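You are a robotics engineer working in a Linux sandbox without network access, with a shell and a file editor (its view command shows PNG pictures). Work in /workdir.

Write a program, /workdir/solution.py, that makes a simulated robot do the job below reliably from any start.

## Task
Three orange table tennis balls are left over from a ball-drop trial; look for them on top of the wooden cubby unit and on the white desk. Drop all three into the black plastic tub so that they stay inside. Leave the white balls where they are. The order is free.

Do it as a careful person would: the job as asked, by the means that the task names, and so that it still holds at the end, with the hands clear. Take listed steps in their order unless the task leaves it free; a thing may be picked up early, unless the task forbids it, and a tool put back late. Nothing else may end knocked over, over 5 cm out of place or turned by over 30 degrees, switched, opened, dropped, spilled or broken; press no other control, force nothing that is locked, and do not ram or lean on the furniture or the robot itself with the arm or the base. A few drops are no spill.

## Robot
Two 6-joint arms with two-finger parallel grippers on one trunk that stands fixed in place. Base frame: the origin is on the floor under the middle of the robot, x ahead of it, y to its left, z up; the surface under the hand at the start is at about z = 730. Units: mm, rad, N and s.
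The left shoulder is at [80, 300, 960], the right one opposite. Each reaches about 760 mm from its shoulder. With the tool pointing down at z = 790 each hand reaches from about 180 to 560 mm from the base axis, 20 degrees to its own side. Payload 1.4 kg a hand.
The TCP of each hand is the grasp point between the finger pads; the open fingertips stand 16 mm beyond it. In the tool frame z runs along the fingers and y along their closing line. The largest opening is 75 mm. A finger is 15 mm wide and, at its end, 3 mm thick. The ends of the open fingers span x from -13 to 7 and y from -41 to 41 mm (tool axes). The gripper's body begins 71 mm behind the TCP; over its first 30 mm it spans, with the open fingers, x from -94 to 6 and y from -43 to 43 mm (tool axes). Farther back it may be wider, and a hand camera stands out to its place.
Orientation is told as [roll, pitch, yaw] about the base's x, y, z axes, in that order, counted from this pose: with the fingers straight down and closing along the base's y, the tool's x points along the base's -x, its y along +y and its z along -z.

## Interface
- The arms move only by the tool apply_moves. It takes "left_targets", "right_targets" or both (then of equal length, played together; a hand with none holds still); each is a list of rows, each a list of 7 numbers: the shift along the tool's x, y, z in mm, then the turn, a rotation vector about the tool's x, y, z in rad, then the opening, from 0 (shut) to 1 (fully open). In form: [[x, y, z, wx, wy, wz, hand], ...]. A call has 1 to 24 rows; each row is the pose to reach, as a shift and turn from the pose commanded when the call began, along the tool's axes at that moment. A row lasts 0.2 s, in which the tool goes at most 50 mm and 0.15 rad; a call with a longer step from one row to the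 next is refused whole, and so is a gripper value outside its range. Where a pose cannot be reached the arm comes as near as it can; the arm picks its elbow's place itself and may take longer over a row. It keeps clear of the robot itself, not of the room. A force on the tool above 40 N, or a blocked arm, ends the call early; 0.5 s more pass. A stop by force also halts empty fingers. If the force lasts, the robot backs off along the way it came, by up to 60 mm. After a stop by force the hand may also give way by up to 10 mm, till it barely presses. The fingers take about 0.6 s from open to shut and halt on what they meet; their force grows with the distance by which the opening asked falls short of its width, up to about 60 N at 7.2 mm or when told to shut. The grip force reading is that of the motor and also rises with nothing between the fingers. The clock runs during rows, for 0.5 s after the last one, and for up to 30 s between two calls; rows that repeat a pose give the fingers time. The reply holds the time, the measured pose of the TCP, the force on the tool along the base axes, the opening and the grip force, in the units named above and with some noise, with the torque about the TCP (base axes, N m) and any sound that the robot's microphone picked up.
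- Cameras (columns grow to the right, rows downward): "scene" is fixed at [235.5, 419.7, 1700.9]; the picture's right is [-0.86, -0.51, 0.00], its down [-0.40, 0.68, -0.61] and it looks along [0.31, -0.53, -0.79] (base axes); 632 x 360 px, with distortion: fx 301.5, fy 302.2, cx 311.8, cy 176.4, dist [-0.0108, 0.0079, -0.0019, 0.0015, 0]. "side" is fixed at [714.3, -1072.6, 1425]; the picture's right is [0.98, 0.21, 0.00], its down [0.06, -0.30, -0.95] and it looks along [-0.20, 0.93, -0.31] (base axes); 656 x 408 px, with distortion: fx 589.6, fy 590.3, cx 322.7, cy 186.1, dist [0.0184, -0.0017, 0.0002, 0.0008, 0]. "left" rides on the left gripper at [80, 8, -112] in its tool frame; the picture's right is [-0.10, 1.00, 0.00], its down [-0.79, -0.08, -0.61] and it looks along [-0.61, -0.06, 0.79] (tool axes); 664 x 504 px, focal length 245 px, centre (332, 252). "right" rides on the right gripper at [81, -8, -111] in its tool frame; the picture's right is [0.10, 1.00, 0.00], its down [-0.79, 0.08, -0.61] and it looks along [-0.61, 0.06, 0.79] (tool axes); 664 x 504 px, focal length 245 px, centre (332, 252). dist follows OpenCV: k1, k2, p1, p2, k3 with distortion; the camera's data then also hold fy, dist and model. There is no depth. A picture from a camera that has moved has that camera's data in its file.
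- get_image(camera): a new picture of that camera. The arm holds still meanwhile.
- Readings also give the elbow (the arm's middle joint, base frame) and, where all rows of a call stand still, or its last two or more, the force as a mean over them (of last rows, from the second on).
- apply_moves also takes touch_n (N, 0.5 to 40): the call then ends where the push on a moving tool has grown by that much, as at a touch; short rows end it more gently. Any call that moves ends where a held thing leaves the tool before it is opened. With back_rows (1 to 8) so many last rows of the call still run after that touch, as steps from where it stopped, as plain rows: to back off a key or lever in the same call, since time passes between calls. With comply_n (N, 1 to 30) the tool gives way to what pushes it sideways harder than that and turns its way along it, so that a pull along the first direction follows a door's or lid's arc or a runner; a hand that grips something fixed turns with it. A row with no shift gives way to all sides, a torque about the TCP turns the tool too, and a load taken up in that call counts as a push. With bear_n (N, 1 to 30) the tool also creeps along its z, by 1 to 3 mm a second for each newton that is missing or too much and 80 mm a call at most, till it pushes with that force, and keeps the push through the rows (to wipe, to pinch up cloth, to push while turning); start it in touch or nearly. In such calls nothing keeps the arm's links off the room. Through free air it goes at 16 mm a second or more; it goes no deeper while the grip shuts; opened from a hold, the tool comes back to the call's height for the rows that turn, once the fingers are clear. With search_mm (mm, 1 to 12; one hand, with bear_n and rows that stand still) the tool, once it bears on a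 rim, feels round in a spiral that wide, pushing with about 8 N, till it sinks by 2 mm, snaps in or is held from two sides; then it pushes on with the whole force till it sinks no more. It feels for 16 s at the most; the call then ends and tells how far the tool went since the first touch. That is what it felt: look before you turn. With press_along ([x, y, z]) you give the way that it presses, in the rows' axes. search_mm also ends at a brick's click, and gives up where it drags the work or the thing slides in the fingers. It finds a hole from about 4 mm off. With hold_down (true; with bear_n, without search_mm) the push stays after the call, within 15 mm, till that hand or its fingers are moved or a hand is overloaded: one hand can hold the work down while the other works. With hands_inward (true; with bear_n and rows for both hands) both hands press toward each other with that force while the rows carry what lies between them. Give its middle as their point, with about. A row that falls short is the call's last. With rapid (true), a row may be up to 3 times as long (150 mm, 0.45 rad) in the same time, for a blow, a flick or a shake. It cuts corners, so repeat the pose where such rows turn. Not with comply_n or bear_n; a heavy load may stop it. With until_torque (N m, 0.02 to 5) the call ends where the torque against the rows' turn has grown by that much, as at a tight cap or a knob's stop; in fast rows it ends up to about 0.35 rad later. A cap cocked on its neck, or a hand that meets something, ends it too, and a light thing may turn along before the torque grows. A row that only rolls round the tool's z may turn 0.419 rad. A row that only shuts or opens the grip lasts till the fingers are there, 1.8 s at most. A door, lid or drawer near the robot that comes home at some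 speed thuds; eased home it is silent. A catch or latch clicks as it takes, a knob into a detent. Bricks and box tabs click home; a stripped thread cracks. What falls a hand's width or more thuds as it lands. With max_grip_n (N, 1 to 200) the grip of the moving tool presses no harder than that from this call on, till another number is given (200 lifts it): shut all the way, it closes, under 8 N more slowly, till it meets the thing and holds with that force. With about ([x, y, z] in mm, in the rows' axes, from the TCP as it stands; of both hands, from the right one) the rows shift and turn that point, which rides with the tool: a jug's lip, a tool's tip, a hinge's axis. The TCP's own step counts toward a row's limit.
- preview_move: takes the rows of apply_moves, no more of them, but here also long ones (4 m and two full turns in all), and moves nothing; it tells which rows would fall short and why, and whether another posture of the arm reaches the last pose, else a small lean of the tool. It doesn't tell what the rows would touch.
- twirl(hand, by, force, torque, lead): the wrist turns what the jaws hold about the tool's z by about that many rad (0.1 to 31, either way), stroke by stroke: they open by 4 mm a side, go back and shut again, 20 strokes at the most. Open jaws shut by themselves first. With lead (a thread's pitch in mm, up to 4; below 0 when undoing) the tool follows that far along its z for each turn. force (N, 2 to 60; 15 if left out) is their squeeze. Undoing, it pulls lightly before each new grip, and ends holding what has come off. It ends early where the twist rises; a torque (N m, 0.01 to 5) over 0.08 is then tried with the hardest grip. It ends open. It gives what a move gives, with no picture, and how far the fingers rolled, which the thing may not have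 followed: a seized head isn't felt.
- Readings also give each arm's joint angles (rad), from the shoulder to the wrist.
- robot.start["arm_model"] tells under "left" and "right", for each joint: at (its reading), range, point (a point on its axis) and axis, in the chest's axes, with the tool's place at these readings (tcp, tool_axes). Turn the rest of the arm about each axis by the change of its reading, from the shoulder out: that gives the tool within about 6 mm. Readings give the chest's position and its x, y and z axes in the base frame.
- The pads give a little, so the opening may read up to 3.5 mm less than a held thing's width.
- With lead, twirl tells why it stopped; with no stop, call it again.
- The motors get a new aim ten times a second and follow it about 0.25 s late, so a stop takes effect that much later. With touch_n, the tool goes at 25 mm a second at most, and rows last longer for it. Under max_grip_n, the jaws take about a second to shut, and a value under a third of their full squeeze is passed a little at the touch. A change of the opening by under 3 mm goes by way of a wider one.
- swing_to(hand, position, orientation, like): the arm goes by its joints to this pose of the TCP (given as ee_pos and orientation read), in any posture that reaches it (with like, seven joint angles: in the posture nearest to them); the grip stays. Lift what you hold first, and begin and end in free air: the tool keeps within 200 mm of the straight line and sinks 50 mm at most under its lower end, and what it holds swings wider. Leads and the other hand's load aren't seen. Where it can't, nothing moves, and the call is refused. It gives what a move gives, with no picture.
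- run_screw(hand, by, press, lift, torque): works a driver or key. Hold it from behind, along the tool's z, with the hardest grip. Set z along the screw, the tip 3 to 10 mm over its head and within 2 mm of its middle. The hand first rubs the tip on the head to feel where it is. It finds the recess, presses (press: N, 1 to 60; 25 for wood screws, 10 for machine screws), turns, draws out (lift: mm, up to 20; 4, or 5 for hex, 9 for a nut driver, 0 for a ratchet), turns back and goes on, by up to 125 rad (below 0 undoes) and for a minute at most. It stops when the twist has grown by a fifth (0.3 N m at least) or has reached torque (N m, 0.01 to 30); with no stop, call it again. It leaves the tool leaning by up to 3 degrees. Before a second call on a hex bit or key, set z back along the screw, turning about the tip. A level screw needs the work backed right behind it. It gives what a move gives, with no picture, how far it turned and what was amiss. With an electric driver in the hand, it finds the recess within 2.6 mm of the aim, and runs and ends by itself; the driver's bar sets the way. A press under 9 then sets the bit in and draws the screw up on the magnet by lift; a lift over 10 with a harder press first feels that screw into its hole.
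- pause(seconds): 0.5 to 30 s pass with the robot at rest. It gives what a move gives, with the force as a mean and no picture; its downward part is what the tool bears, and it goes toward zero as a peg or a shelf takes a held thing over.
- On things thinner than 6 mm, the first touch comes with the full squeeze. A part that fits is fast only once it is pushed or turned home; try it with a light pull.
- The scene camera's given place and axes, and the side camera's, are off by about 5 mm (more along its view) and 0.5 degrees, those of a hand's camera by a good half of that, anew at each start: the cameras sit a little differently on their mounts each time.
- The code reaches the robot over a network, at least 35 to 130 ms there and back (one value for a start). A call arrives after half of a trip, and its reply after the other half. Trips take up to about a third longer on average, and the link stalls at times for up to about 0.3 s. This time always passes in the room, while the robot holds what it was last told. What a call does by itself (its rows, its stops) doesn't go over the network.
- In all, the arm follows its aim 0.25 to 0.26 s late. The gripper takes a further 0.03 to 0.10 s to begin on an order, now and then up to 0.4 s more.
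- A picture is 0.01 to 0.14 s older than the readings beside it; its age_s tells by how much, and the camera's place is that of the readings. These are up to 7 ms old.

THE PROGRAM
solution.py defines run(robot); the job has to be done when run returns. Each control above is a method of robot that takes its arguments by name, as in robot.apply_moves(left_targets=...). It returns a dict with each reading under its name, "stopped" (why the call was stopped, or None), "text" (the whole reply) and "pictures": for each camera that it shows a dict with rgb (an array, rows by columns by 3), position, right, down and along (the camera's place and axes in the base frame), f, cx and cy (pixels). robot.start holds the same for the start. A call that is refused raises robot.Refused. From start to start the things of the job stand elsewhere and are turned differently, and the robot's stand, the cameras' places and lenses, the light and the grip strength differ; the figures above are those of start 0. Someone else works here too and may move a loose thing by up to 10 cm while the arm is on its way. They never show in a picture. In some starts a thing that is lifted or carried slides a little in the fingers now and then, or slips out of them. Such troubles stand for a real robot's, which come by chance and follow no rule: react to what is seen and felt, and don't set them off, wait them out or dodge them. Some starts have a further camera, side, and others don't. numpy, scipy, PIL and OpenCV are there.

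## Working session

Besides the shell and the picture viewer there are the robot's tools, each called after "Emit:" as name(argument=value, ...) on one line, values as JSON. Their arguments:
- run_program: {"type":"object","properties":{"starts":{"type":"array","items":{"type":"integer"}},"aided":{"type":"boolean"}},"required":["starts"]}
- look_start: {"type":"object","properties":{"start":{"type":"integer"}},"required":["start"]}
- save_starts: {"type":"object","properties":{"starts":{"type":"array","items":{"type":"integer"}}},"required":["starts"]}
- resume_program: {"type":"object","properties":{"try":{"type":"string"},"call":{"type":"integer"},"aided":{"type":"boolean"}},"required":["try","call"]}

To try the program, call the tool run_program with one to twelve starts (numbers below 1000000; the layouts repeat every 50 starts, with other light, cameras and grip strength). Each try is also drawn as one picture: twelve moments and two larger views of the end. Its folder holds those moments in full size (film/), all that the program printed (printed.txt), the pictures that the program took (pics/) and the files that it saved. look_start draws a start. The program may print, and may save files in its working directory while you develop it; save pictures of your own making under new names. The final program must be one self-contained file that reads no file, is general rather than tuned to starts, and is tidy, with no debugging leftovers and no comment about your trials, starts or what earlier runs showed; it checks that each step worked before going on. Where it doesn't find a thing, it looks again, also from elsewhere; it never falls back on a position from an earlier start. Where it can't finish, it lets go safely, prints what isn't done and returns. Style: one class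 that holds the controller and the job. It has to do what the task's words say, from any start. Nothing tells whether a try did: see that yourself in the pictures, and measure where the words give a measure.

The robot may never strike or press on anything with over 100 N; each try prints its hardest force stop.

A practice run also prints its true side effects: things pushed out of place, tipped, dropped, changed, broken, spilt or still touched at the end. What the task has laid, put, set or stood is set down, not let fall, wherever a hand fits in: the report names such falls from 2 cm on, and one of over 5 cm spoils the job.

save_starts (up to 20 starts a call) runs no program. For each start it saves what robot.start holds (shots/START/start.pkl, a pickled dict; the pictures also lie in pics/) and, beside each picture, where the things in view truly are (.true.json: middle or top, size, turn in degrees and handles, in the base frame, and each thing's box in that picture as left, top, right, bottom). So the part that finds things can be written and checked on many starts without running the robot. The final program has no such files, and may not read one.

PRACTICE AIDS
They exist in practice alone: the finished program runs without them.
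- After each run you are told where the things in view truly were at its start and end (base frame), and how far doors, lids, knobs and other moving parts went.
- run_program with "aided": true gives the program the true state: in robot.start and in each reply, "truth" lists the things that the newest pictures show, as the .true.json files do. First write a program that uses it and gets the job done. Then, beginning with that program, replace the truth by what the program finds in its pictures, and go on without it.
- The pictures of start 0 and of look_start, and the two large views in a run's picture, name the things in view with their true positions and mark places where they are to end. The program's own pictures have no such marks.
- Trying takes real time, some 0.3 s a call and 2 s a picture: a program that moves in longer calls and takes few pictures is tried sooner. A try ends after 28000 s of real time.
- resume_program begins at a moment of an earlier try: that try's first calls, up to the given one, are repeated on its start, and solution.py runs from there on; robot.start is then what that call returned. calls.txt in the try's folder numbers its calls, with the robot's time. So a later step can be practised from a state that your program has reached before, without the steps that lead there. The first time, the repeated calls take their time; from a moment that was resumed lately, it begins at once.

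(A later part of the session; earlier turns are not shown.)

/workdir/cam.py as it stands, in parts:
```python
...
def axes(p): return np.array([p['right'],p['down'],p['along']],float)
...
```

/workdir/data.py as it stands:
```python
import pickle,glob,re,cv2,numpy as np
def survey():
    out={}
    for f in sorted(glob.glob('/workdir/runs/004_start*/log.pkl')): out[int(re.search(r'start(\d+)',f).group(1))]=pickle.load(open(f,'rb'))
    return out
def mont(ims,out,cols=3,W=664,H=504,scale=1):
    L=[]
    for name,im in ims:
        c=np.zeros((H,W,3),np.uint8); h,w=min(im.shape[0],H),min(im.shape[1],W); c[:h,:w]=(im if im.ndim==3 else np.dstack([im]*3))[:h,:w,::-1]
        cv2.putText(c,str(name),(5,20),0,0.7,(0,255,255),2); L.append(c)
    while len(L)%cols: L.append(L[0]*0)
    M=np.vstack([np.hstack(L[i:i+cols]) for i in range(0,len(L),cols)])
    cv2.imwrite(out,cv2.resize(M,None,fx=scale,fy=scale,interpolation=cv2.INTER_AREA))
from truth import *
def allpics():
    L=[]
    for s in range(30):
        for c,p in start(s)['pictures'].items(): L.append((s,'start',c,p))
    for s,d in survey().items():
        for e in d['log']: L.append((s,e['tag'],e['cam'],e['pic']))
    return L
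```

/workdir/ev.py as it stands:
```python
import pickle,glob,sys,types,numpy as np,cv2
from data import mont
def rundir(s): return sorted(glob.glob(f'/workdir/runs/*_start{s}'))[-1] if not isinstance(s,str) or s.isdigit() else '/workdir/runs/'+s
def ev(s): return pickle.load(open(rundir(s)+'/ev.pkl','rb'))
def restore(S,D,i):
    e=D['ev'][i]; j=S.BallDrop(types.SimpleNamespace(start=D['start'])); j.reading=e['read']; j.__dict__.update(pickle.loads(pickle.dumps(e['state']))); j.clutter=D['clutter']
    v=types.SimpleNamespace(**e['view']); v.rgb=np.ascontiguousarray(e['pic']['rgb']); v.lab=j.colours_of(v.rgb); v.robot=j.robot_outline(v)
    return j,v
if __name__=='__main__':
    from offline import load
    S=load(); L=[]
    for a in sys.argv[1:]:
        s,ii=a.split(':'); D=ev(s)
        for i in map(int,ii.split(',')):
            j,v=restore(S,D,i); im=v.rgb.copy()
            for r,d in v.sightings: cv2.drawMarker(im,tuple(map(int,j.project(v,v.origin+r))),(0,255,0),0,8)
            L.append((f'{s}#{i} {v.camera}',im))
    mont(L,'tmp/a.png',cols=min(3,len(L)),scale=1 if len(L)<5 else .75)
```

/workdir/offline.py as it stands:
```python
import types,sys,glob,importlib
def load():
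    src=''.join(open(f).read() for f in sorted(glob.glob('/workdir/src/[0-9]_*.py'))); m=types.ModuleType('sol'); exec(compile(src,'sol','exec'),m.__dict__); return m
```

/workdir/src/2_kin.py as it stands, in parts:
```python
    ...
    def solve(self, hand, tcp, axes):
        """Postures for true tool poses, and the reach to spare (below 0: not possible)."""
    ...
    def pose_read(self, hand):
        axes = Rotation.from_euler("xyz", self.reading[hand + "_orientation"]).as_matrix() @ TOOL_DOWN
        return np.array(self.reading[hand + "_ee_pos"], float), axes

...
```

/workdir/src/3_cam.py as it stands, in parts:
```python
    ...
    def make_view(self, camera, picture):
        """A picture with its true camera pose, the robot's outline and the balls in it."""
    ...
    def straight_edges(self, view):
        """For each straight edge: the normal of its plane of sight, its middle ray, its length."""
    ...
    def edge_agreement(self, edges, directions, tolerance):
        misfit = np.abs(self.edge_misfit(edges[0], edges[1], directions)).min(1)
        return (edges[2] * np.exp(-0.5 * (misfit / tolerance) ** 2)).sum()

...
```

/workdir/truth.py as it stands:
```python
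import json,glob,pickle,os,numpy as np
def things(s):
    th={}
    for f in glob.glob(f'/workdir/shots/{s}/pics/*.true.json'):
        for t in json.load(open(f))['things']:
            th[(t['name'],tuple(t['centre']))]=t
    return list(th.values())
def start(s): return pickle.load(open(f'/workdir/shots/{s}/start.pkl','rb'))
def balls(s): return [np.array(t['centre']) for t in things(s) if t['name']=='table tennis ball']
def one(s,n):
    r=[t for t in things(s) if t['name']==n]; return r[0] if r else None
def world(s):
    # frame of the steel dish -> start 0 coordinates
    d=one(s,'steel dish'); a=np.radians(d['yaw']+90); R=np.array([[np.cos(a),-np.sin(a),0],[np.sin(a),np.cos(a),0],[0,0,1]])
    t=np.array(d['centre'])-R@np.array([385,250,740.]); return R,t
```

View /workdir/tmp/a.png

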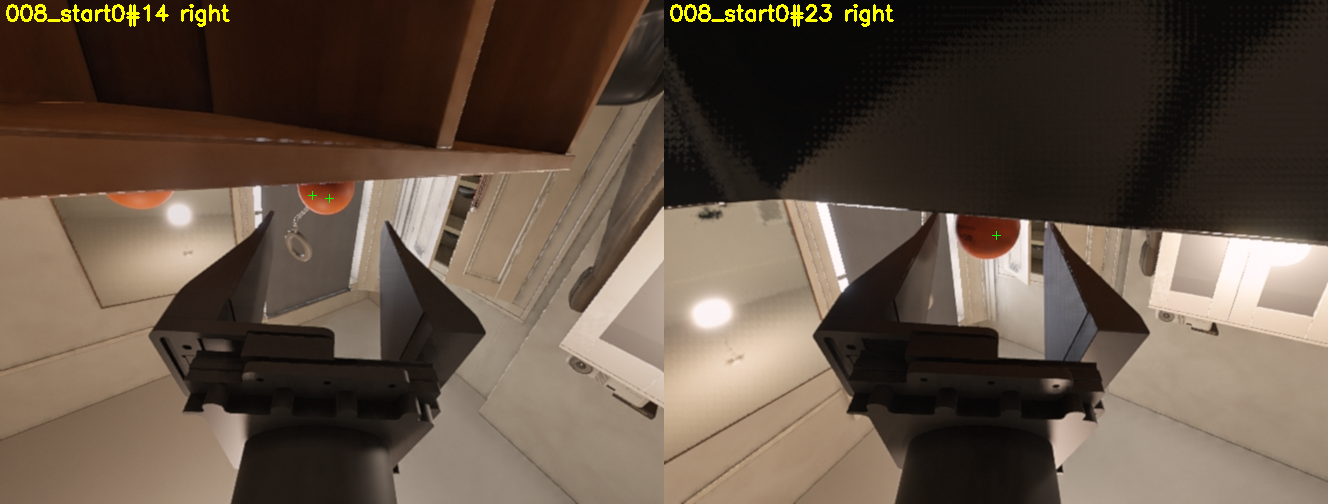

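```bash
cd /workdir && python - <<'E'
from ev import *
from offline import load
from scipy.spatial.transform import Rotation
S=load(); D=ev('008_start0')
np.set_printoptions(precision=2,suppress=True)
for i in (13,14,23):
    j,v=restore(S,D,i); e=D['ev'][i]
    print(i,{k:x for k,x in e['pic'].items() if k!='rgb'})
    print('  view',v.origin,v.axes[2], 'read',e['read']['right_ee_pos'],e['read']['right_orientation'],e['read']['right_joint angles'],'twist',np.degrees(Rotation.from_matrix(j.twist['right']).as_rotvec()))
E
grep -n "" runs/008_start0/calls.txt | sed -n '48,75p' | cut -c1-200
```

```text
13 {'position': array([ 536.4, -188.2, 1209.9]), 'right': array([-0.53, -0.24, -0.82]), 'down': array([-0.77,  0.55,  0.34]), 'along': array([ 0.37,  0.8 , -0.47]), 'f': 245.1, 'cx': 332.0, 'cy': 252.0, 'age_s': 0.032}
  view [ 525.87 -181.97 1207.33] [ 0.42  0.76 -0.49] read [591.2, -79.9, 1143.1] [-0.953, -0.059, 1.904] [0.496, 0.517, 0.0, 0.906, 0.766, 1.669, -1.428] twist [ 0.81  3.85 -0.72]
14 {'position': array([ 467.5,   24. , 1017.5]), 'right': array([-0.55,  0.83, -0.08]), 'down': array([-0.49, -0.25,  0.84]), 'along': array([0.68, 0.5 , 0.54]), 'f': 245.1, 'cx': 332.0, 'cy': 252.0, 'age_s': 0.028}
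  view [ 459.89   20.78 1029.67] [0.71 0.52 0.47] read [563.7, 93.7, 1087.4] [0.255, -1.482, 0.325] [0.689, 0.534, 0.0, 1.417, -0.295, 1.679, 0.031] twist [ 0.58  4.75 -0.74]
23 {'position': array([ 597.9, -105.4, 1078.8]), 'right': array([-0.84,  0.53, -0.12]), 'down': array([-0.35, -0.38,  0.86]), 'along': array([0.41, 0.76, 0.5 ]), 'f': 245.1, 'cx': 332.0, 'cy': 252.0, 'age_s': 0.017}
  view [ 592.18 -108.46 1090.61] [0.44 0.79 0.44] read [657.1, 0.9, 1144.2] [-0.145, -1.444, 1.14] [0.318, 0.949, 0.0, 0.424, 0.36, 0.902, -0.119] twist [ 0.74  4.33 -0.06]
48:48 95.0 s apply_moves
49:49 98.0 s apply_moves
50:50 98.0 s get_image
51:51 98.5 s get_image
52:52 101.2 s apply_moves
53:53 103.4 s apply_moves
54:54 103.4 s get_image
55:55 103.9 s get_image
56:56 104.6 s get_image
57:57 104.7 s get_image
58:58 114.3 s apply_moves
59:59 114.4 s get_image
60:60 117.3 s apply_moves
61:61 120.4 s apply_moves
62:62 123.7 s apply_moves
63:63 123.8 s get_image
64:64 124.2 s get_image
65:65 127.3 s apply_moves
66:66 129.9 s apply_moves
67:67 129.9 s get_image
68:68 130.5 s get_image
69:69 131.1 s get_image
70:70 131.2 s get_image
71:71 140.4 s apply_moves
72:72 140.5 s get_image
73:73 143.6 s apply_moves
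74:74 143.7 s get_image
75:75 146.1 s apply_moves
```

```bash
cd /workdir && ls runs/008_start0 runs/008_start0/film; ls runs/008_start0/pics | sed -n '40,70p' | tr '\n' ' '; cat runs/008_start0/printed.txt
```

```text
runs/008_start0:
calls.txt
dev.txt
ev.pkl
film
film.png
pics
printed.txt
solution.py

runs/008_start0/film:
00_0s.png
01_23s.png
02_40s.png
03_51s.png
04_70s.png
05_92s.png
06_105s.png
07_127s.png
08_149s.png
09_169s.png
10_203s.png
11_232s.png
057_left.png 058_right.json 058_right.png 064_left.json 064_left.png 065_right.json 065_right.png 069_left.json 069_left.png 070_right.json 070_right.png 071_scene.json 071_scene.png 072_side.json 072_side.png 075_right.json 075_right.png 080_left.json 080_left.png 081_right.json 081_right.png 085_left.json 085_left.png 086_right.json 086_right.png 087_scene.json 087_scene.png 088_side.json 088_side.png 091_left.json 091_left.png Looking again: a ball is not where it was.
Looking again: the left hand did not get where it was sent.
Looking again: a ball is not where it was.
All 3 orange balls are dropped into the tub; 3 are seen lying in it.
```

```bash
cd /workdir && cat runs/008_start0/pics/075_right.json; python - <<'E'
import cv2,numpy as np
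from ev import *
D=ev('008_start0')
a=cv2.imread('runs/008_start0/pics/075_right.png')[...,::-1]
print(np.abs(a.astype(int)-D['ev'][23]['pic']['rgb']).mean())
print(D['ev'][23]['read'])
print(D['start']['arm_model']['right'])
E
```

```text
{"position": [597.9, -105.4, 1078.8], "right": [-0.8409, 0.5286, -0.1161], "down": [-0.3542, -0.3752, 0.8567], "along": [0.4093, 0.7614, 0.5027], "f": 245.1, "cx": 332.0, "cy": 252.0, "age_s": 0.017}0.0
{'stopped': None, 'clock': 114.3, 'left_ee_pos': [332.9, 110.7, 1194.4], 'left_orientation': [0.04, -0.864, -0.67], 'left_force': [-2.6, -0.4, -2.8], 'left_moment': [0.02, 0.04, 0.0], 'left_width': 75.0, 'left_finger_force': 0.0, 'left_joint angles': [0.609, -0.134, 0.0, 1.246, 1.164, 1.566, -0.04], 'left_elbow': [46.5, 308.8, 1220.9], 'right_ee_pos': [657.1, 0.9, 1144.2], 'right_orientation': [-0.145, -1.444, 1.14], 'right_force': [-10.5, -3.2, -2.8], 'right_moment': [0.0, -0.07, -0.06], 'right_width': 66.0, 'right_finger_force': 0.0, 'right_joint angles': [0.318, 0.949, 0.0, 0.424, 0.36, 0.902, -0.119], 'right_elbow': [284.0, -228.6, 1112.9], "right joints allow a turn about the tool's z of": [0.0, -1.92], 'chest position': [-0.1, -0.0, 959.9], 'chest axes': [[1.0, 0.0, 0.0], [0.0, 1.0, 0.0], [0.0, 0.0, 1.0]]}
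{'at': [-0.00419, 0.46775, 0.0, 1.62787, 1.03952, 1.56486, -0.00541], 'range': [[-2.58309, 3.01942], [-1.53589, 2.05949], [0.0, 0.0], [0.03491, 3.05433], [-1.53589, 1.53589], [0.03491, 3.10669], [-2.05949, 2.05949]], 'point': [[60.0, -300.0, -40.9], [80.0, -300.1, 0.0], [80.0, -300.1, 0.0], [199.0, -300.6, 235.6], [441.1, -301.6, 164.8], [481.1, -301.8, 91.1], [441.8, -301.4, 55.5]], 'axis': [[0.0, 0.0, 1.0], [0.0043, 1.0, 0.0], [0.0, 0.0, 0.0], [0.0043, 1.0, 0.0], [0.0043, 1.0, 0.0], [-1.0, 0.0043, -0.0064], [0.0065, 0.006, -1.0]], 'slides': [False, False, False, False, False, False, False], 'tcp': [398.7, -300.7, -75.8], 'tool_axes': [[-1.0, -0.0011, -0.0065], [-0.0011, 1.0, 0.006], [0.0065, 0.006, -1.0]]}
```

View /workdir/runs/008_start0/pics/075_right.png

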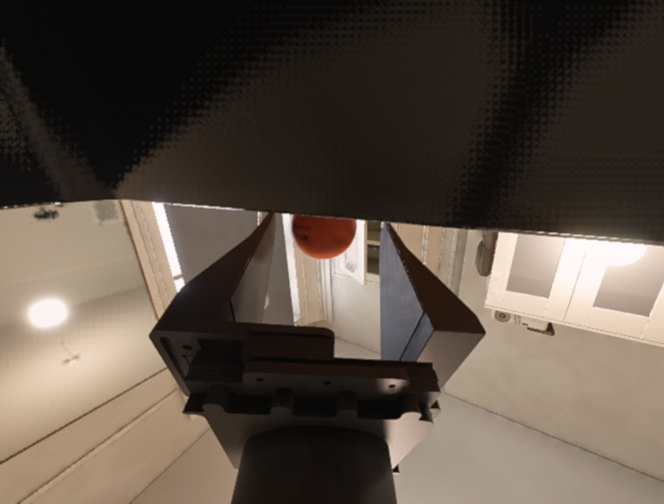

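```bash
cd /workdir && cat > solution.py <<'E'
import numpy as np
def run(robot):
    print(robot.start['text'][:900])
    for c in ('right','side','scene'):
        r=robot.get_image(camera=c)
        print(r['pictures'][c]['position'])
    print(robot.pause(seconds=1)['right_ee_pos'])
    r=robot.get_image(camera='right')
E
```

```text
(no output)
```

Emit:
resume_program(try="008_start0", call=58, aided=true)

```text
start 0: the program ran to its end; ended at 116 s after 5 calls; force stops 0; side effects: none; picture: runs/009_start0/film.png
truly, at the start (base frame, mm): table tennis ball middle [667.0, 5.0, 1046.0], turned 3.0 degrees; plastic tub middle [638.0, -133.0, 956.0], turned -90.0 degrees; table tennis ball middle [619.0, 113.0, 1046.0], turned 178.0 degrees; table tennis ball middle [474.0, -48.0, 750.0], turned -148.0 degrees; mug middle [350.0, -380.0, 777.0], turned -50.0 degrees; washer middle [369.0, 263.0, 746.0], turned -58.0 degrees; nut middle [385.0, 296.0, 738.0], turned -122.0 degrees; nut middle [388.0, 255.0, 743.0], turned -45.0 degrees; wing nut middle [373.0, 262.0, 741.0], turned -140.0 degrees; nut middle [394.0, 267.0, 738.0], turned 175.0 degrees; bolt middle [379.0, 242.0, 742.0], turned -175.0 degrees; nut middle [419.0, 253.0, 738.0], turned 80.0 degrees; steel dish middle [385.0, 250.0, 740.0], turned -90.0 degrees; washer middle [398.0, 222.0, 746.0], turned 141.0 degrees; nut middle [398.0, 229.0, 742.0], turned -39.0 degrees; washer middle [370.0, 230.0, 740.0], turned 161.0 degrees
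truly, at the end (base frame, mm): table tennis ball middle [667.0, 5.0, 1046.0], turned 3.0 degrees; plastic tub middle [638.0, -133.0, 956.0], turned -90.0 degrees; table tennis ball middle [619.0, 113.0, 1046.0], turned 178.0 degrees; table tennis ball middle [616.0, -131.0, 912.0], turned -163.0 degrees; dusting brush middle [595.0, -15.0, 846.0], turned -90.0 degrees; wooden riser middle [638.0, -133.0, 809.0], turned -90.0 degrees; glue gun middle [619.0, 58.0, 839.0], turned -18.0 degrees; brush pot middle [595.0, -8.0, 798.0], turned -90.0 degrees; wooden cubby unit middle [815.0, 146.0, 878.0], turned -90.0 degrees; glue gun power button middle [579.0, 63.0, 779.0], slid to -0.0 (shut 0.0, open 2.0); ball tube cap middle [580.0, -290.0, 868.0], turned -90.0 degrees; ball tube middle [580.0, -290.0, 797.0], turned -90.0 degrees
truly, parts that move: glue gun power button slides from 0 (shut) to 2 (open) mm: -0 at the start, -0 to -0 on the way, -0 at the end; glue gun trigger slides from 0 (shut) to 7 (open) mm: -0 at the start, -0 to -0 on the way, -0 at the end
clock: 113.7
left_ee_pos: [333.6, 110.6, 1194.5]
left_orientation: [0.039, -0.867, -0.669]
left_force: [-1.2, -0.4, -0.9]
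left_moment: [0.0, 0.05, 0.06]
left_width: 75.0
left_finger_force: 0.1
left_joint angles: [0.606, -0.136, 0.0, 1.251, 1.159, 1.562, -0.04]
left_elbow: [44.1, 309.7, 1223.1]
right_ee_pos: [658.1, 1.0, 1130.9]
right_orientation: [-0.009, -1.424, 1.005]
right_force: [-10.7, -2.6, -4.2]
right_moment: [0.03, -0.08, -0.04]
right_width: 66.0
right_finger_force: 0.1
right_joint angles: [0.318, 0.944, 0.0, 0.469, 0.344, 0.899, -0.119]
right_elbow: [282.9, -225.9, 1115.4]
right joints allow a turn about the tool's z of: [0.0, -1.92]
chest position: [-0.1, -0.0, 959.9]
chest axes: [[1.0, 0.0, 0.0], [0.0, 1.0, 0.0], [0.0, 0.0, 1.0]]
[ 597.4 -106.1 1067.4]
[  714.3 -1072.6  1425. ]
[ 235.5  419.7 1700.9]
[658.1, 0.8, 1133.6]
```

```bash
cd /workdir && ls runs/009_start0/pics; python - <<'E'
import cv2,glob,numpy as np
fs=sorted(glob.glob('runs/009_start0/pics/*.png'))
from data import mont
L=[]
for f in fs[-4:]:
    im=cv2.imread(f)[...,::-1].copy()
    if 'side' in f: im=cv2.resize(im[120:330,170:450],None,fx=2.4,fy=2.4,interpolation=cv2.INTER_CUBIC)
    if 'scene' in f: im=cv2.resize(im[60:270,170:450],None,fx=2.4,fy=2.4,interpolation=cv2.INTER_CUBIC)
    L.append((f[-14:],im))
mont(L,'tmp/a.png',cols=2,scale=1)
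E
```

```text
077_right.json
077_right.png
078_side.json
078_side.png
079_scene.json
079_scene.png
081_right.json
081_right.png
```

View /workdir/tmp/a.png

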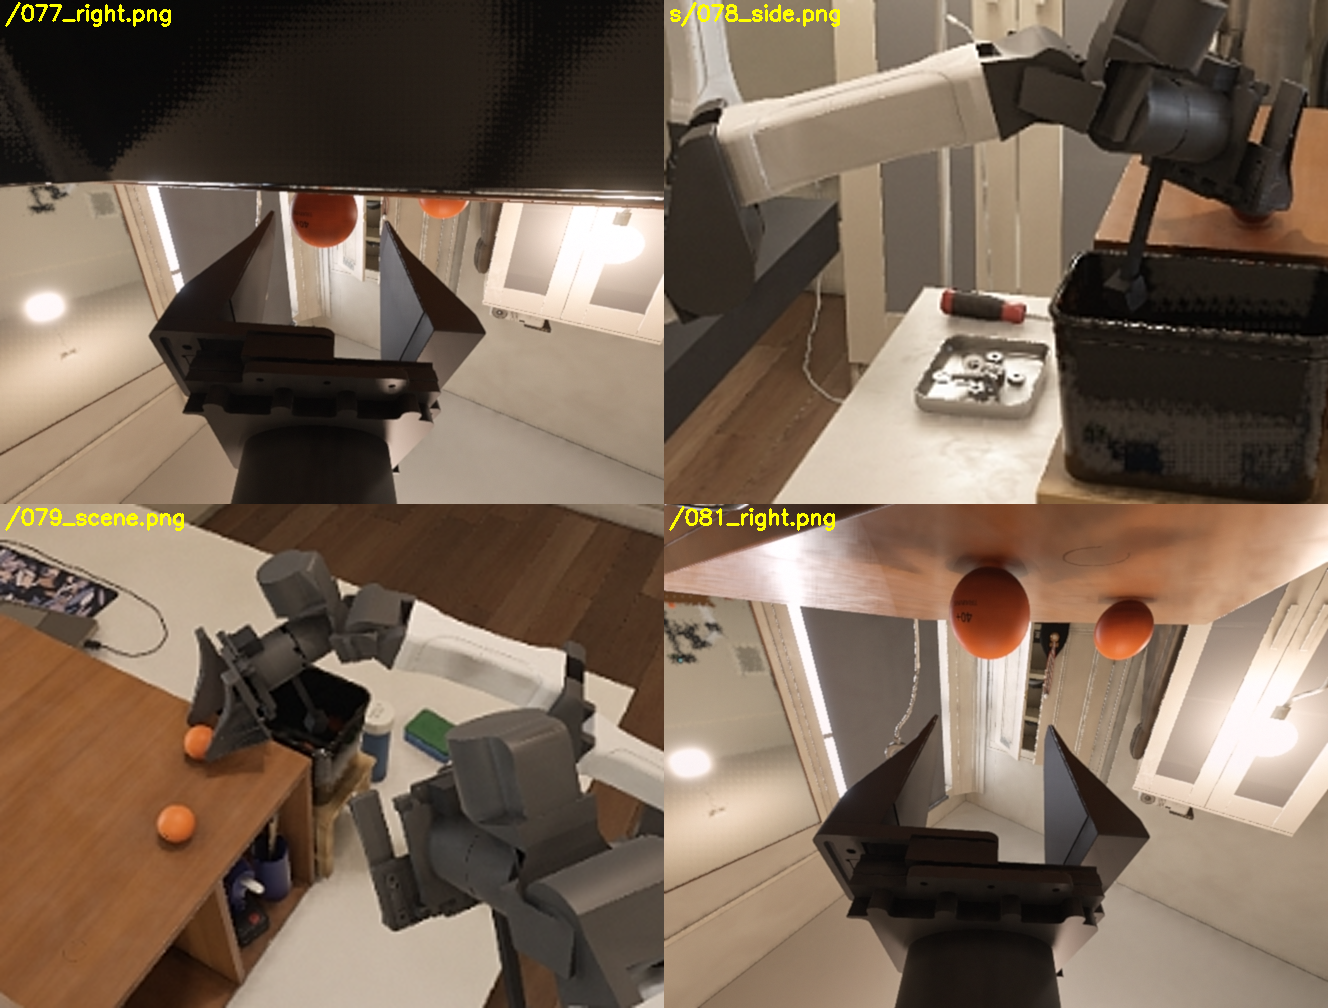

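```bash
cd /workdir && cat > solution.py <<'E'
import numpy as np, time
def run(robot):
    r=robot.start
    print(r['clock'],r['right_ee_pos'],r['right_joint angles'])
    for i in range(9):
        r=robot.get_image(camera='right')
        p=r['pictures']['right']
        print(r.get('clock'),p['position'],p['age_s'],r.get('right_ee_pos'),r.get('right_joint angles'),r.get('right_force'))
        time.sleep(0.1)
    print(r['text'][:300])
    r=robot.pause(seconds=0.5); print(r['clock'],r['right_ee_pos'],r['right_joint angles'])
    r=robot.get_image(camera='right')
E
```

```text
(no output)
```

Emit:
resume_program(try="008_start0", call=58, aided=true)

```text
start 0: the program ran to its end; ended at 116 s after 11 calls; force stops 0; side effects: none; picture: runs/010_start0/film.png
truly, at the start (base frame, mm): table tennis ball middle [667.0, 5.0, 1046.0], turned 3.0 degrees; plastic tub middle [638.0, -133.0, 956.0], turned -90.0 degrees; table tennis ball middle [619.0, 113.0, 1046.0], turned 178.0 degrees; table tennis ball middle [474.0, -48.0, 750.0], turned -148.0 degrees; mug middle [350.0, -380.0, 777.0], turned -50.0 degrees; washer middle [369.0, 263.0, 746.0], turned -58.0 degrees; nut middle [385.0, 296.0, 738.0], turned -122.0 degrees; nut middle [388.0, 255.0, 743.0], turned -45.0 degrees; wing nut middle [373.0, 262.0, 741.0], turned -140.0 degrees; nut middle [394.0, 267.0, 738.0], turned 175.0 degrees; bolt middle [379.0, 242.0, 742.0], turned -175.0 degrees; nut middle [419.0, 253.0, 738.0], turned 80.0 degrees; steel dish middle [385.0, 250.0, 740.0], turned -90.0 degrees; washer middle [398.0, 222.0, 746.0], turned 141.0 degrees; nut middle [398.0, 229.0, 742.0], turned -39.0 degrees; washer middle [370.0, 230.0, 740.0], turned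 161.0 degrees
truly, at the end (base frame, mm): table tennis ball middle [667.0, 5.0, 1046.0], turned 3.0 degrees; plastic tub middle [638.0, -133.0, 956.0], turned -90.0 degrees; table tennis ball middle [619.0, 113.0, 1046.0], turned 178.0 degrees; dusting brush middle [595.0, -15.0, 846.0], turned -90.0 degrees; wooden riser middle [638.0, -133.0, 809.0], turned -90.0 degrees; glue gun middle [619.0, 58.0, 839.0], turned -18.0 degrees; brush pot middle [595.0, -8.0, 798.0], turned -90.0 degrees; wooden cubby unit middle [815.0, 146.0, 878.0], turned -90.0 degrees; ball tube cap middle [580.0, -290.0, 868.0], turned -90.0 degrees; ball tube middle [580.0, -290.0, 797.0], turned -90.0 degrees
truly, parts that move: glue gun trigger slides from 0 (shut) to 7 (open) mm: -0 at the start, -0 to -0 on the way, -0 at the end; glue gun power button slides from 0 (shut) to 2 (open) mm: -0 at the start, -0 to -0 on the way, -0 at the end
113.7 [658.1, 1.0, 1130.9] [0.318, 0.944, 0.0, 0.469, 0.344, 0.899, -0.119]
None [ 597.4 -106.1 1067.4] 0.026 None None None
None [ 597.3 -106.1 1067.3] 0.039 None None None
None [ 597.4 -106.1 1067.8] 0.023 None None None
None [ 597.4 -106.1 1067.6] 0.04 None None None
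None [ 597.4 -106.1 1067.6] 0.033 None None None
None [ 597.4 -106.1 1067.6] 0.017 None None None
None [ 597.4 -106.1 1067.6] 0.044 None None None
None [ 597.4 -106.1 1067.6] 0.034 None None None
None [ 597.6 -106.  1070.4] 0.018 None None None
taken
116.2 [658.2, 0.5, 1133.6] [0.318, 0.944, 0.0, 0.463, 0.346, 0.901, -0.119]
```

```bash
cd /workdir && cat runs/010_start0/calls.txt | tail -12; python - <<'E'
import cv2,glob,numpy as np
fs=sorted(glob.glob('runs/010_start0/pics/*.png'))
from data import mont
mont([(f[-14:],cv2.imread(f)[...,::-1].copy()) for f in fs[-10:]],'tmp/a.png',cols=5,scale=.4)
E
```

```text
58 113.7 s apply_moves
59 113.8 s get_image
60 114.0 s get_image
61 114.1 s get_image
62 114.3 s get_image
63 114.4 s get_image
64 114.6 s get_image
65 114.7 s get_image
66 114.9 s get_image
67 115.1 s get_image
68 116.2 s pause
69 116.3 s get_image
```

View /workdir/tmp/a.png

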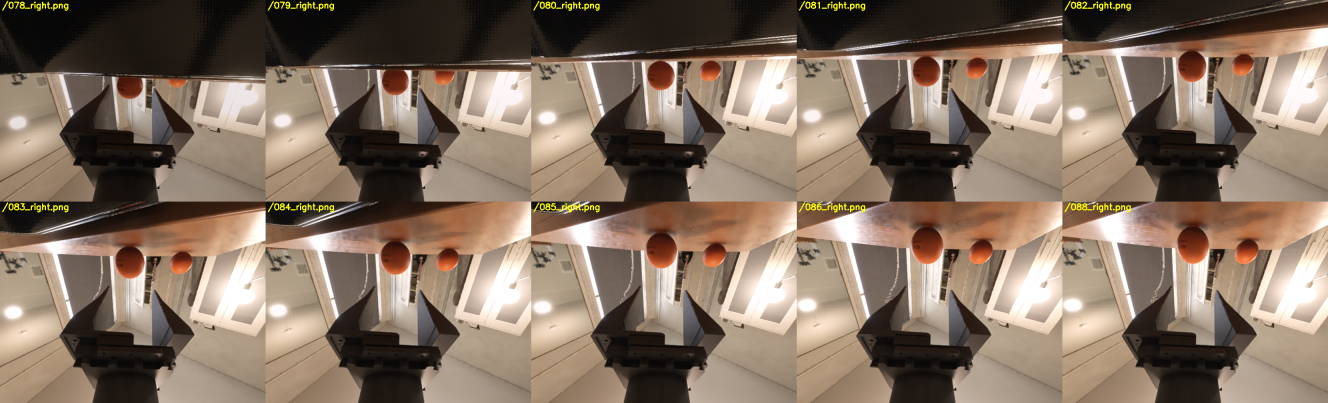

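```bash
cd /workdir && cat > lagfit.py <<'E'
import cv2,glob,json,numpy as np,types
from ev import *
from offline import load
from scipy.spatial.transform import Rotation as Ro
np.set_printoptions(precision=1,suppress=True,linewidth=160)
S=load()
def true_pose(j,hand,pic,balls,guess):
    """twist (deg, tool axes) and tcp shift from one picture"""
    best=None
    j.shift[hand]=np.zeros(3)
    for dy in guess:
        j.twist[hand]=Ro.from_rotvec(np.radians(dy)).as_matrix()
        v=j.make_view(hand,pic)
        s=j.edge_agreement(j.straight_edges(v),j.room_axes,0.008)
        if best is None or s>best[0]: best=(s,v,j.twist[hand].copy())
    s,v,T=best
    pl=[v.origin+d*r for r,d in v.sightings]
    ms=[]
    for p in pl:
        m=min([b-p for b in balls],key=lambda m:np.linalg.norm(m*[1,1,.3]))
        if np.linalg.norm(m[:2])<45: ms.append(m)
    return np.degrees(Ro.from_matrix(T).as_rotvec()),ms,s
if __name__=='__main__':
    D=ev('008_start0'); j,v=restore(S,D,23)
    j.reading=dict(j.reading); j.reading['right_ee_pos']=[658.1,1.0,1130.9]; j.reading['right_orientation']=[-0.009,-1.424,1.005]
    B=[np.array(b,float) for b in ([667,5,1046],[619,113,1046])]
    for f in sorted(glob.glob('runs/010_start0/pics/*.png'))[-10:]:
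        pic=json.load(open(f[:-3]+'json')); pic['rgb']=cv2.imread(f)[...,::-1]
        print(f[-13:],*true_pose(j,'right',pic,B,[(0,a,0) for a in (2,4,6,8,10,12,14)]+[(0,a,b) for a in (8,10,12,14) for b in (-6,-3,3,6)]))
E
python lagfit.py
```

```text
078_right.png [-0.7  8.9  7.1] [array([ -3. , -10.4, -75.9])] 3323.8824655385383
079_right.png [-0.7  8.4  6.5] [array([ -1.6,  -7.8, -68.4]), array([  0.3,  -5.1, -67.5])] 4157.054083767494
080_right.png [-0.6  7.6  6.1] [array([  0.3,  -4.2, -60.4]), array([  1.3,  -2.1, -60.3])] 5256.364651949368
081_right.png [-0.7  7.1  5.6] [array([  0.1,  -4.7, -54.8]), array([  1.5,  -2.2, -54.7])] 5959.982867121095
082_right.png [-0.4  6.5  4.9] [array([ -0.1,  -4.6, -48.2]), array([  1. ,  -2.4, -47.9])] 5480.26076199548
083_right.png [-0.5  5.8  4.4] [array([ -0.3,  -4.7, -41.3]), array([  1.1,  -1.6, -41.3])] 5074.152249425717
084_right.png [-0.5  5.4  4. ] [array([ -0.8,  -5.2, -35.8]), array([  0.6,  -2.1, -35.8])] 4739.499714747699
085_right.png [-0.3  4.2  3. ] [array([ -1.5,  -4.4, -27.8]), array([ -0.3,  -2. , -27.7])] 4821.06150813852
086_right.png [-0.3  3.9  2.8] [array([ -2. ,  -4.5, -26.1]), array([ -1.1,  -2.6, -26.1])] 5104.880223149683
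088_right.png [-0.3  4.   2.7] [array([ -2.1,  -4.5, -25.9]), array([ -1. ,  -2.3, -25.7])] 4811.995278926312
```

```bash
cd /workdir && sed -n '36,42p' runs/008_start0/calls.txt; cat > solution.py <<'E'
import numpy as np, time, pickle
def run(robot):
    r=robot.start; L=[]
    print(r['clock'],r['right_ee_pos'],r['right_joint angles'])
    for i in range(6):
        L.append(robot.get_image(camera='right')['pictures']['right'])
        time.sleep(0.25)
    pickle.dump(({k:v for k,v in r.items() if k!='pictures'},L),open('ser.pkl','wb'))
E
```

```text
36 59.1 s apply_moves
37 64.6 s apply_moves
38 64.6 s get_image
39 69.9 s apply_moves
40 79.1 s apply_moves
41 79.2 s get_image
42 82.7 s apply_moves
```

Emit:
resume_program(try="008_start0", call=40)

```text
start 0: the program ran to its end; ended at 80 s after 6 calls; force stops 0; side effects: none; picture: runs/011_start0/film.png
truly, at the start (base frame, mm): table tennis ball middle [667.0, 5.0, 1046.0], turned 3.0 degrees; plastic tub middle [638.0, -133.0, 956.0], turned -90.0 degrees; table tennis ball middle [619.0, 113.0, 1046.0], turned 178.0 degrees; table tennis ball middle [474.0, -48.0, 750.0], turned -148.0 degrees; mug middle [350.0, -380.0, 777.0], turned -50.0 degrees; washer middle [369.0, 263.0, 746.0], turned -58.0 degrees; nut middle [385.0, 296.0, 738.0], turned -122.0 degrees; nut middle [388.0, 255.0, 743.0], turned -45.0 degrees; wing nut middle [373.0, 262.0, 741.0], turned -140.0 degrees; nut middle [394.0, 267.0, 738.0], turned 175.0 degrees; bolt middle [379.0, 242.0, 742.0], turned -175.0 degrees; nut middle [419.0, 253.0, 738.0], turned 80.0 degrees; steel dish middle [385.0, 250.0, 740.0], turned -90.0 degrees; washer middle [398.0, 222.0, 746.0], turned 141.0 degrees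; nut middle [398.0, 229.0, 742.0], turned -39.0 degrees; washer middle [370.0, 230.0, 740.0], turned 161.0 degrees
truly, at the end (base frame, mm): table tennis ball middle [667.0, 5.0, 1046.0], turned 3.0 degrees; plastic tub middle [638.0, -133.0, 956.0], turned -90.0 degrees; table tennis ball middle [619.0, 113.0, 1046.0], turned 178.0 degrees; table tennis ball middle [616.0, -131.0, 912.0], turned -163.0 degrees; dusting brush middle [595.0, -15.0, 846.0], turned -90.0 degrees; glue gun middle [619.0, 58.0, 839.0], turned -18.0 degrees; glue gun power button middle [579.0, 63.0, 779.0], slid to -0.0 (shut 0.0, open 2.0); brush pot middle [595.0, -8.0, 798.0], turned -90.0 degrees; wooden riser middle [638.0, -133.0, 809.0], turned -90.0 degrees; wooden cubby unit middle [815.0, 146.0, 878.0], turned -90.0 degrees; washer middle [398.0, 222.0, 746.0], turned 141.0 degrees; nut middle [398.0, 229.0, 742.0], turned -39.0 degrees; nut middle [419.0, 253.0, 738.0], turned 80.0 degrees; nut middle [383.0, 220.0, 738.0], turned 100.0 degrees; bolt middle [379.0, 242.0, 742.0], turned -175.0 degrees; nut middle [388.0, 255.0, 743.0], turned -45.0 degrees
truly, parts that move: glue gun power button slides from 0 (shut) to 2 (open) mm: -0 at the start, -0 to -0 on the way, -0 at the end; glue gun trigger slides from 0 (shut) to 7 (open) mm: -0 at the start, -0 to -0 on the way, -0 at the end
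78.6 [564.1, 93.0, 1086.5] [0.689, 0.536, 0.0, 1.414, -0.286, 1.681, 0.03]
```

```bash
cd /workdir && python - <<'E'
from lagfit import *
import pickle
D=ev('008_start0'); j,v=restore(S,D,14)
r,L=pickle.load(open('runs/011_start0/ser.pkl','rb')); j.reading=r
B=[np.array(b,float) for b in ([667,5,1046],[619,113,1046])]
for pic in L:
    print(*true_pose(j,'right',pic,B,[(0,a,0) for a in (2,4,6,8,10)]))
from data import mont
mont([(str(i),np.ascontiguousarray(p['rgb'])) for i,p in enumerate(L)],'tmp/a.png',cols=6,scale=.35)
E
```

```text
[ 0.3  4.8 -0.8] [] 4661.419059240103
[ 0.3  4.8 -0.8] [] 4752.752859711894
[ 0.3  4.7 -0.7] [] 4523.446324235191
[ 0.3  4.8 -0.8] [] 4916.53434811382
[ 0.3  4.7 -0.8] [] 4727.743644457915
[ 0.3  4.7 -0.8] [] 4761.073074896332
```

```bash
cd /workdir && ls runs/ | tr '\n' ' ' | cut -c1-900; echo; cat > dfit.py <<'E'
from lagfit import *
import sys
def rows(run,quiet=False):
    D=ev(run); out=[]
    for i,e in enumerate(D['ev']):
        h=e['cam']
        if h not in S.HANDS or not e['truth']: continue
        j,v=restore(S,D,i)
        B=[np.array(t['centre'],float) for t in e['truth'] if t['name']=='table tennis ball']
        o=v.origin-j.shift[h]
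        A=np.zeros((3,3)); b=np.zeros(3); n=0
        for r,d in v.sightings:
            if not B: continue
            m=min([x-(o+d*r) for x in B],key=np.linalg.norm)
            if np.linalg.norm(m)>25+0.12*d: continue
            al=np.outer(r,r); W=np.linalg.inv((np.eye(3)-al)*(1+.004*d)**2+al*(d*d/20/245*.35+1)**2); A+=W; b+=W@m; n+=1
        if not n: continue
        sh=np.linalg.solve(A,b); sd=np.sqrt(np.diag(np.linalg.inv(A)))
        T=j.twist[h].copy(); tcp,R=j.pose_read(h); j.shift[h]=np.zeros(3); j.twist[h]=np.eye(3)
        q=j.solve(h,tcp,R)[0]; qt=j.solve(h,tcp+sh,R@T)[0]
        out.append((h,i,q,np.degrees(Ro.from_matrix(T).as_rotvec()),sh,sd,qt-q,R))
    return out
if __name__=='__main__':
  for run in sys.argv[1:]:
    last=None
    for h,i,q,tw,sh,sd,dq,R in sorted(rows(run),key=lambda r:(r[0],r[1])):
        if sd.max()>6: continue
        if last is not None and np.abs(q-last).max()<0.12: continue
        last=q
        dj=np.array([dq[0],dq[1],dq[2]-dq[1],dq[3]-dq[2],dq[4],dq[5]])
        print(h[0],i,np.degrees(q).round().astype(int),'tw',tw,'sh',sh.round(),'tool',(sh@R).round(),'sd%.0f'%sd.max(),'dj',np.degrees(dj))
E
python dfit.py 008_start0 008_start17
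```

```text
003_start0 004_start0 004_start1 004_start17 004_start2 004_start20 004_start25 004_start28 004_start3 004_start4 004_start5 004_start8 004_start9 005_start2 006_start2 007_start2 008_start0 008_start17 009_start0 010_start0 011_start0 

l 30 [-18  74  10  63   0   2] tw [-0.1  0.9 -2.5] sh [-6.  2. -2.] tool [ 5.  0. -4.] sd3 dj [ 0.3  0.8 -0.8 -0.9  0.1 -2.4]
l 32 [-19  66   4  63  -1   2] tw [-0.3  0.8 -2.3] sh [-1.  1. -3.] tool [3. 1. 0.] sd2 dj [ 0.2 -0.2  0.2 -0.8 -0.1 -2.2]
l 35 [-19  72  11  63  -1   2] tw [-0.4  0.9 -2.3] sh [ 0. -1. -5.] tool [ 4. -1.  2.] sd5 dj [ 0.  -0.6  0.4 -0.7 -0.4 -2.4]
l 37 [-29  46  26  69   6 -85] tw [-0.7  0.1 -1.8] sh [  1.  -2. -10.] tool [1. 8. 5.] sd5 dj [-0.1  0.7 -3.4  2.  -0.  -1.8]
l 38 [-33  53  12  68 -25  -8] tw [-0.5  0.7 -1.6] sh [-1.  1. -4.] tool [4. 1. 1.] sd3 dj [ 0.1 -0.  -0.3 -0.6 -0.2 -2. ]
l 40 [-32  44  11  69 -25  -8] tw [-0.3  1.  -1.7] sh [-2. -1. -4.] tool [ 5. -1. -1.] sd3 dj [-0.1 -0.2  0.2 -1.2 -0.2 -2.2]
l 43 [-29  47  25  69   5 -85] tw [-0.7  0.1 -1.9] sh [  3.  -2. -11.] tool [0. 9. 7.] sd4 dj [-0.   0.1 -2.4  1.6  0.  -1.8]
r 6 [ 36  65 -52  48  11  10] tw [ 0.6  4.1 -1.2] sh [  5. -11. -15.] tool [ 11. -12.  11.] sd3 dj [-1.9 -2.7  3.  -4.3 -1.4 -1.8]
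r 8 [ 36  56 -54  47   9  11] tw [ 0.9  4.4 -1.2] sh [  5. -10. -15.] tool [ 10. -12.  10.] sd3 dj [-1.5 -2.6  3.7 -5.5 -0.9 -1.7]
r 12 [20 57 26 46  9 11] tw [ 1.1  4.5 -0.9] sh [ -1.  -5. -13.] tool [11. -6.  8.] sd4 dj [-0.5 -5.5  8.8 -7.9 -0.1 -0.5]
r 13 [ 28  60  22  54   6 -82] tw [ 0.8  3.8 -0.7] sh [ -9.  -5. -25.] tool [ 3. 26.  7.] sd2 dj [  1.5   4.8 -14.1   9.4   5.1   0.1]
l 22 [-23  43  26  64   2  30] tw [-0.4  0.3  0.4] sh [-1. -2. -3.] tool [ 1. -3.  1.] sd3 dj [-0.5  0.7 -1.9  1.2 -0.9  0.2]
l 25 [-21  38  16  64   4  31] tw [-0.   0.8  0.4] sh [-0. -2. -4.] tool [ 2. -4.  2.] sd2 dj [-0.4 -0.8  0.9 -0.8 -0.8  0.3]
l 29 [-29  42  20  68   6 -88] tw [-0.8 -0.3  0.7] sh [ 0. -3. -9.] tool [2. 7. 5.] sd3 dj [-0.4 -0.5 -0.4  0.1 -0.6  0.7]
r 6 [ 24  66 -34  22   3   6] tw [-1.3  2.1 -0.5] sh [-2. -4. -3.] tool [ 4. -4.  2.] sd3 dj [-1.2 -1.1  1.2 -2.  -1.9 -1.5]
r 8 [ 25  59 -42  21   4   6] tw [-1.2  2.2 -0.3] sh [-0. -6. -3.] tool [ 3. -6.  2.] sd2 dj [-1.4 -1.2  1.6 -2.5 -1.9 -1.6]
r 12 [17 55 27 44  2  1] tw [-1.1  2.4 -0.5] sh [-2. -6. -6.] tool [ 7. -6.  2.] sd4 dj [-1.1 -2.1  3.3 -3.6 -1.8 -1.2]
r 13 [ 29  53  28  50   8 -81] tw [-2.2 -0.5 -0.6] sh [  1.  -6. -10.] tool [6. 8. 5.] sd2 dj [-0.9 -0.5 -0.1 -1.5 -1.6 -1. ]
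r 14 [28 63 13 60 -3 -2] tw [-1.6  2.  -0.5] sh [ -1. -11.  -9.] tool [11. -9. -2.] sd3 dj [-1.6  0.2 -0.8 -1.5 -2.9 -1.4]
r 17 [29 56  4 64 -3 -2] tw [-1.1  2.5 -0.6] sh [  2.  -9. -10.] tool [10. -9.  2.] sd2 dj [-1.3 -1.3  1.6 -3.  -2.2 -1.4]
r 21 [ 29  55  28  51   7 -81] tw [-2.2 -0.1 -0.6] sh [  1.  -3. -11.] tool [4. 9. 7.] sd3 dj [-0.6 -0.8  0.2 -1.5 -0.9 -0.8]
```

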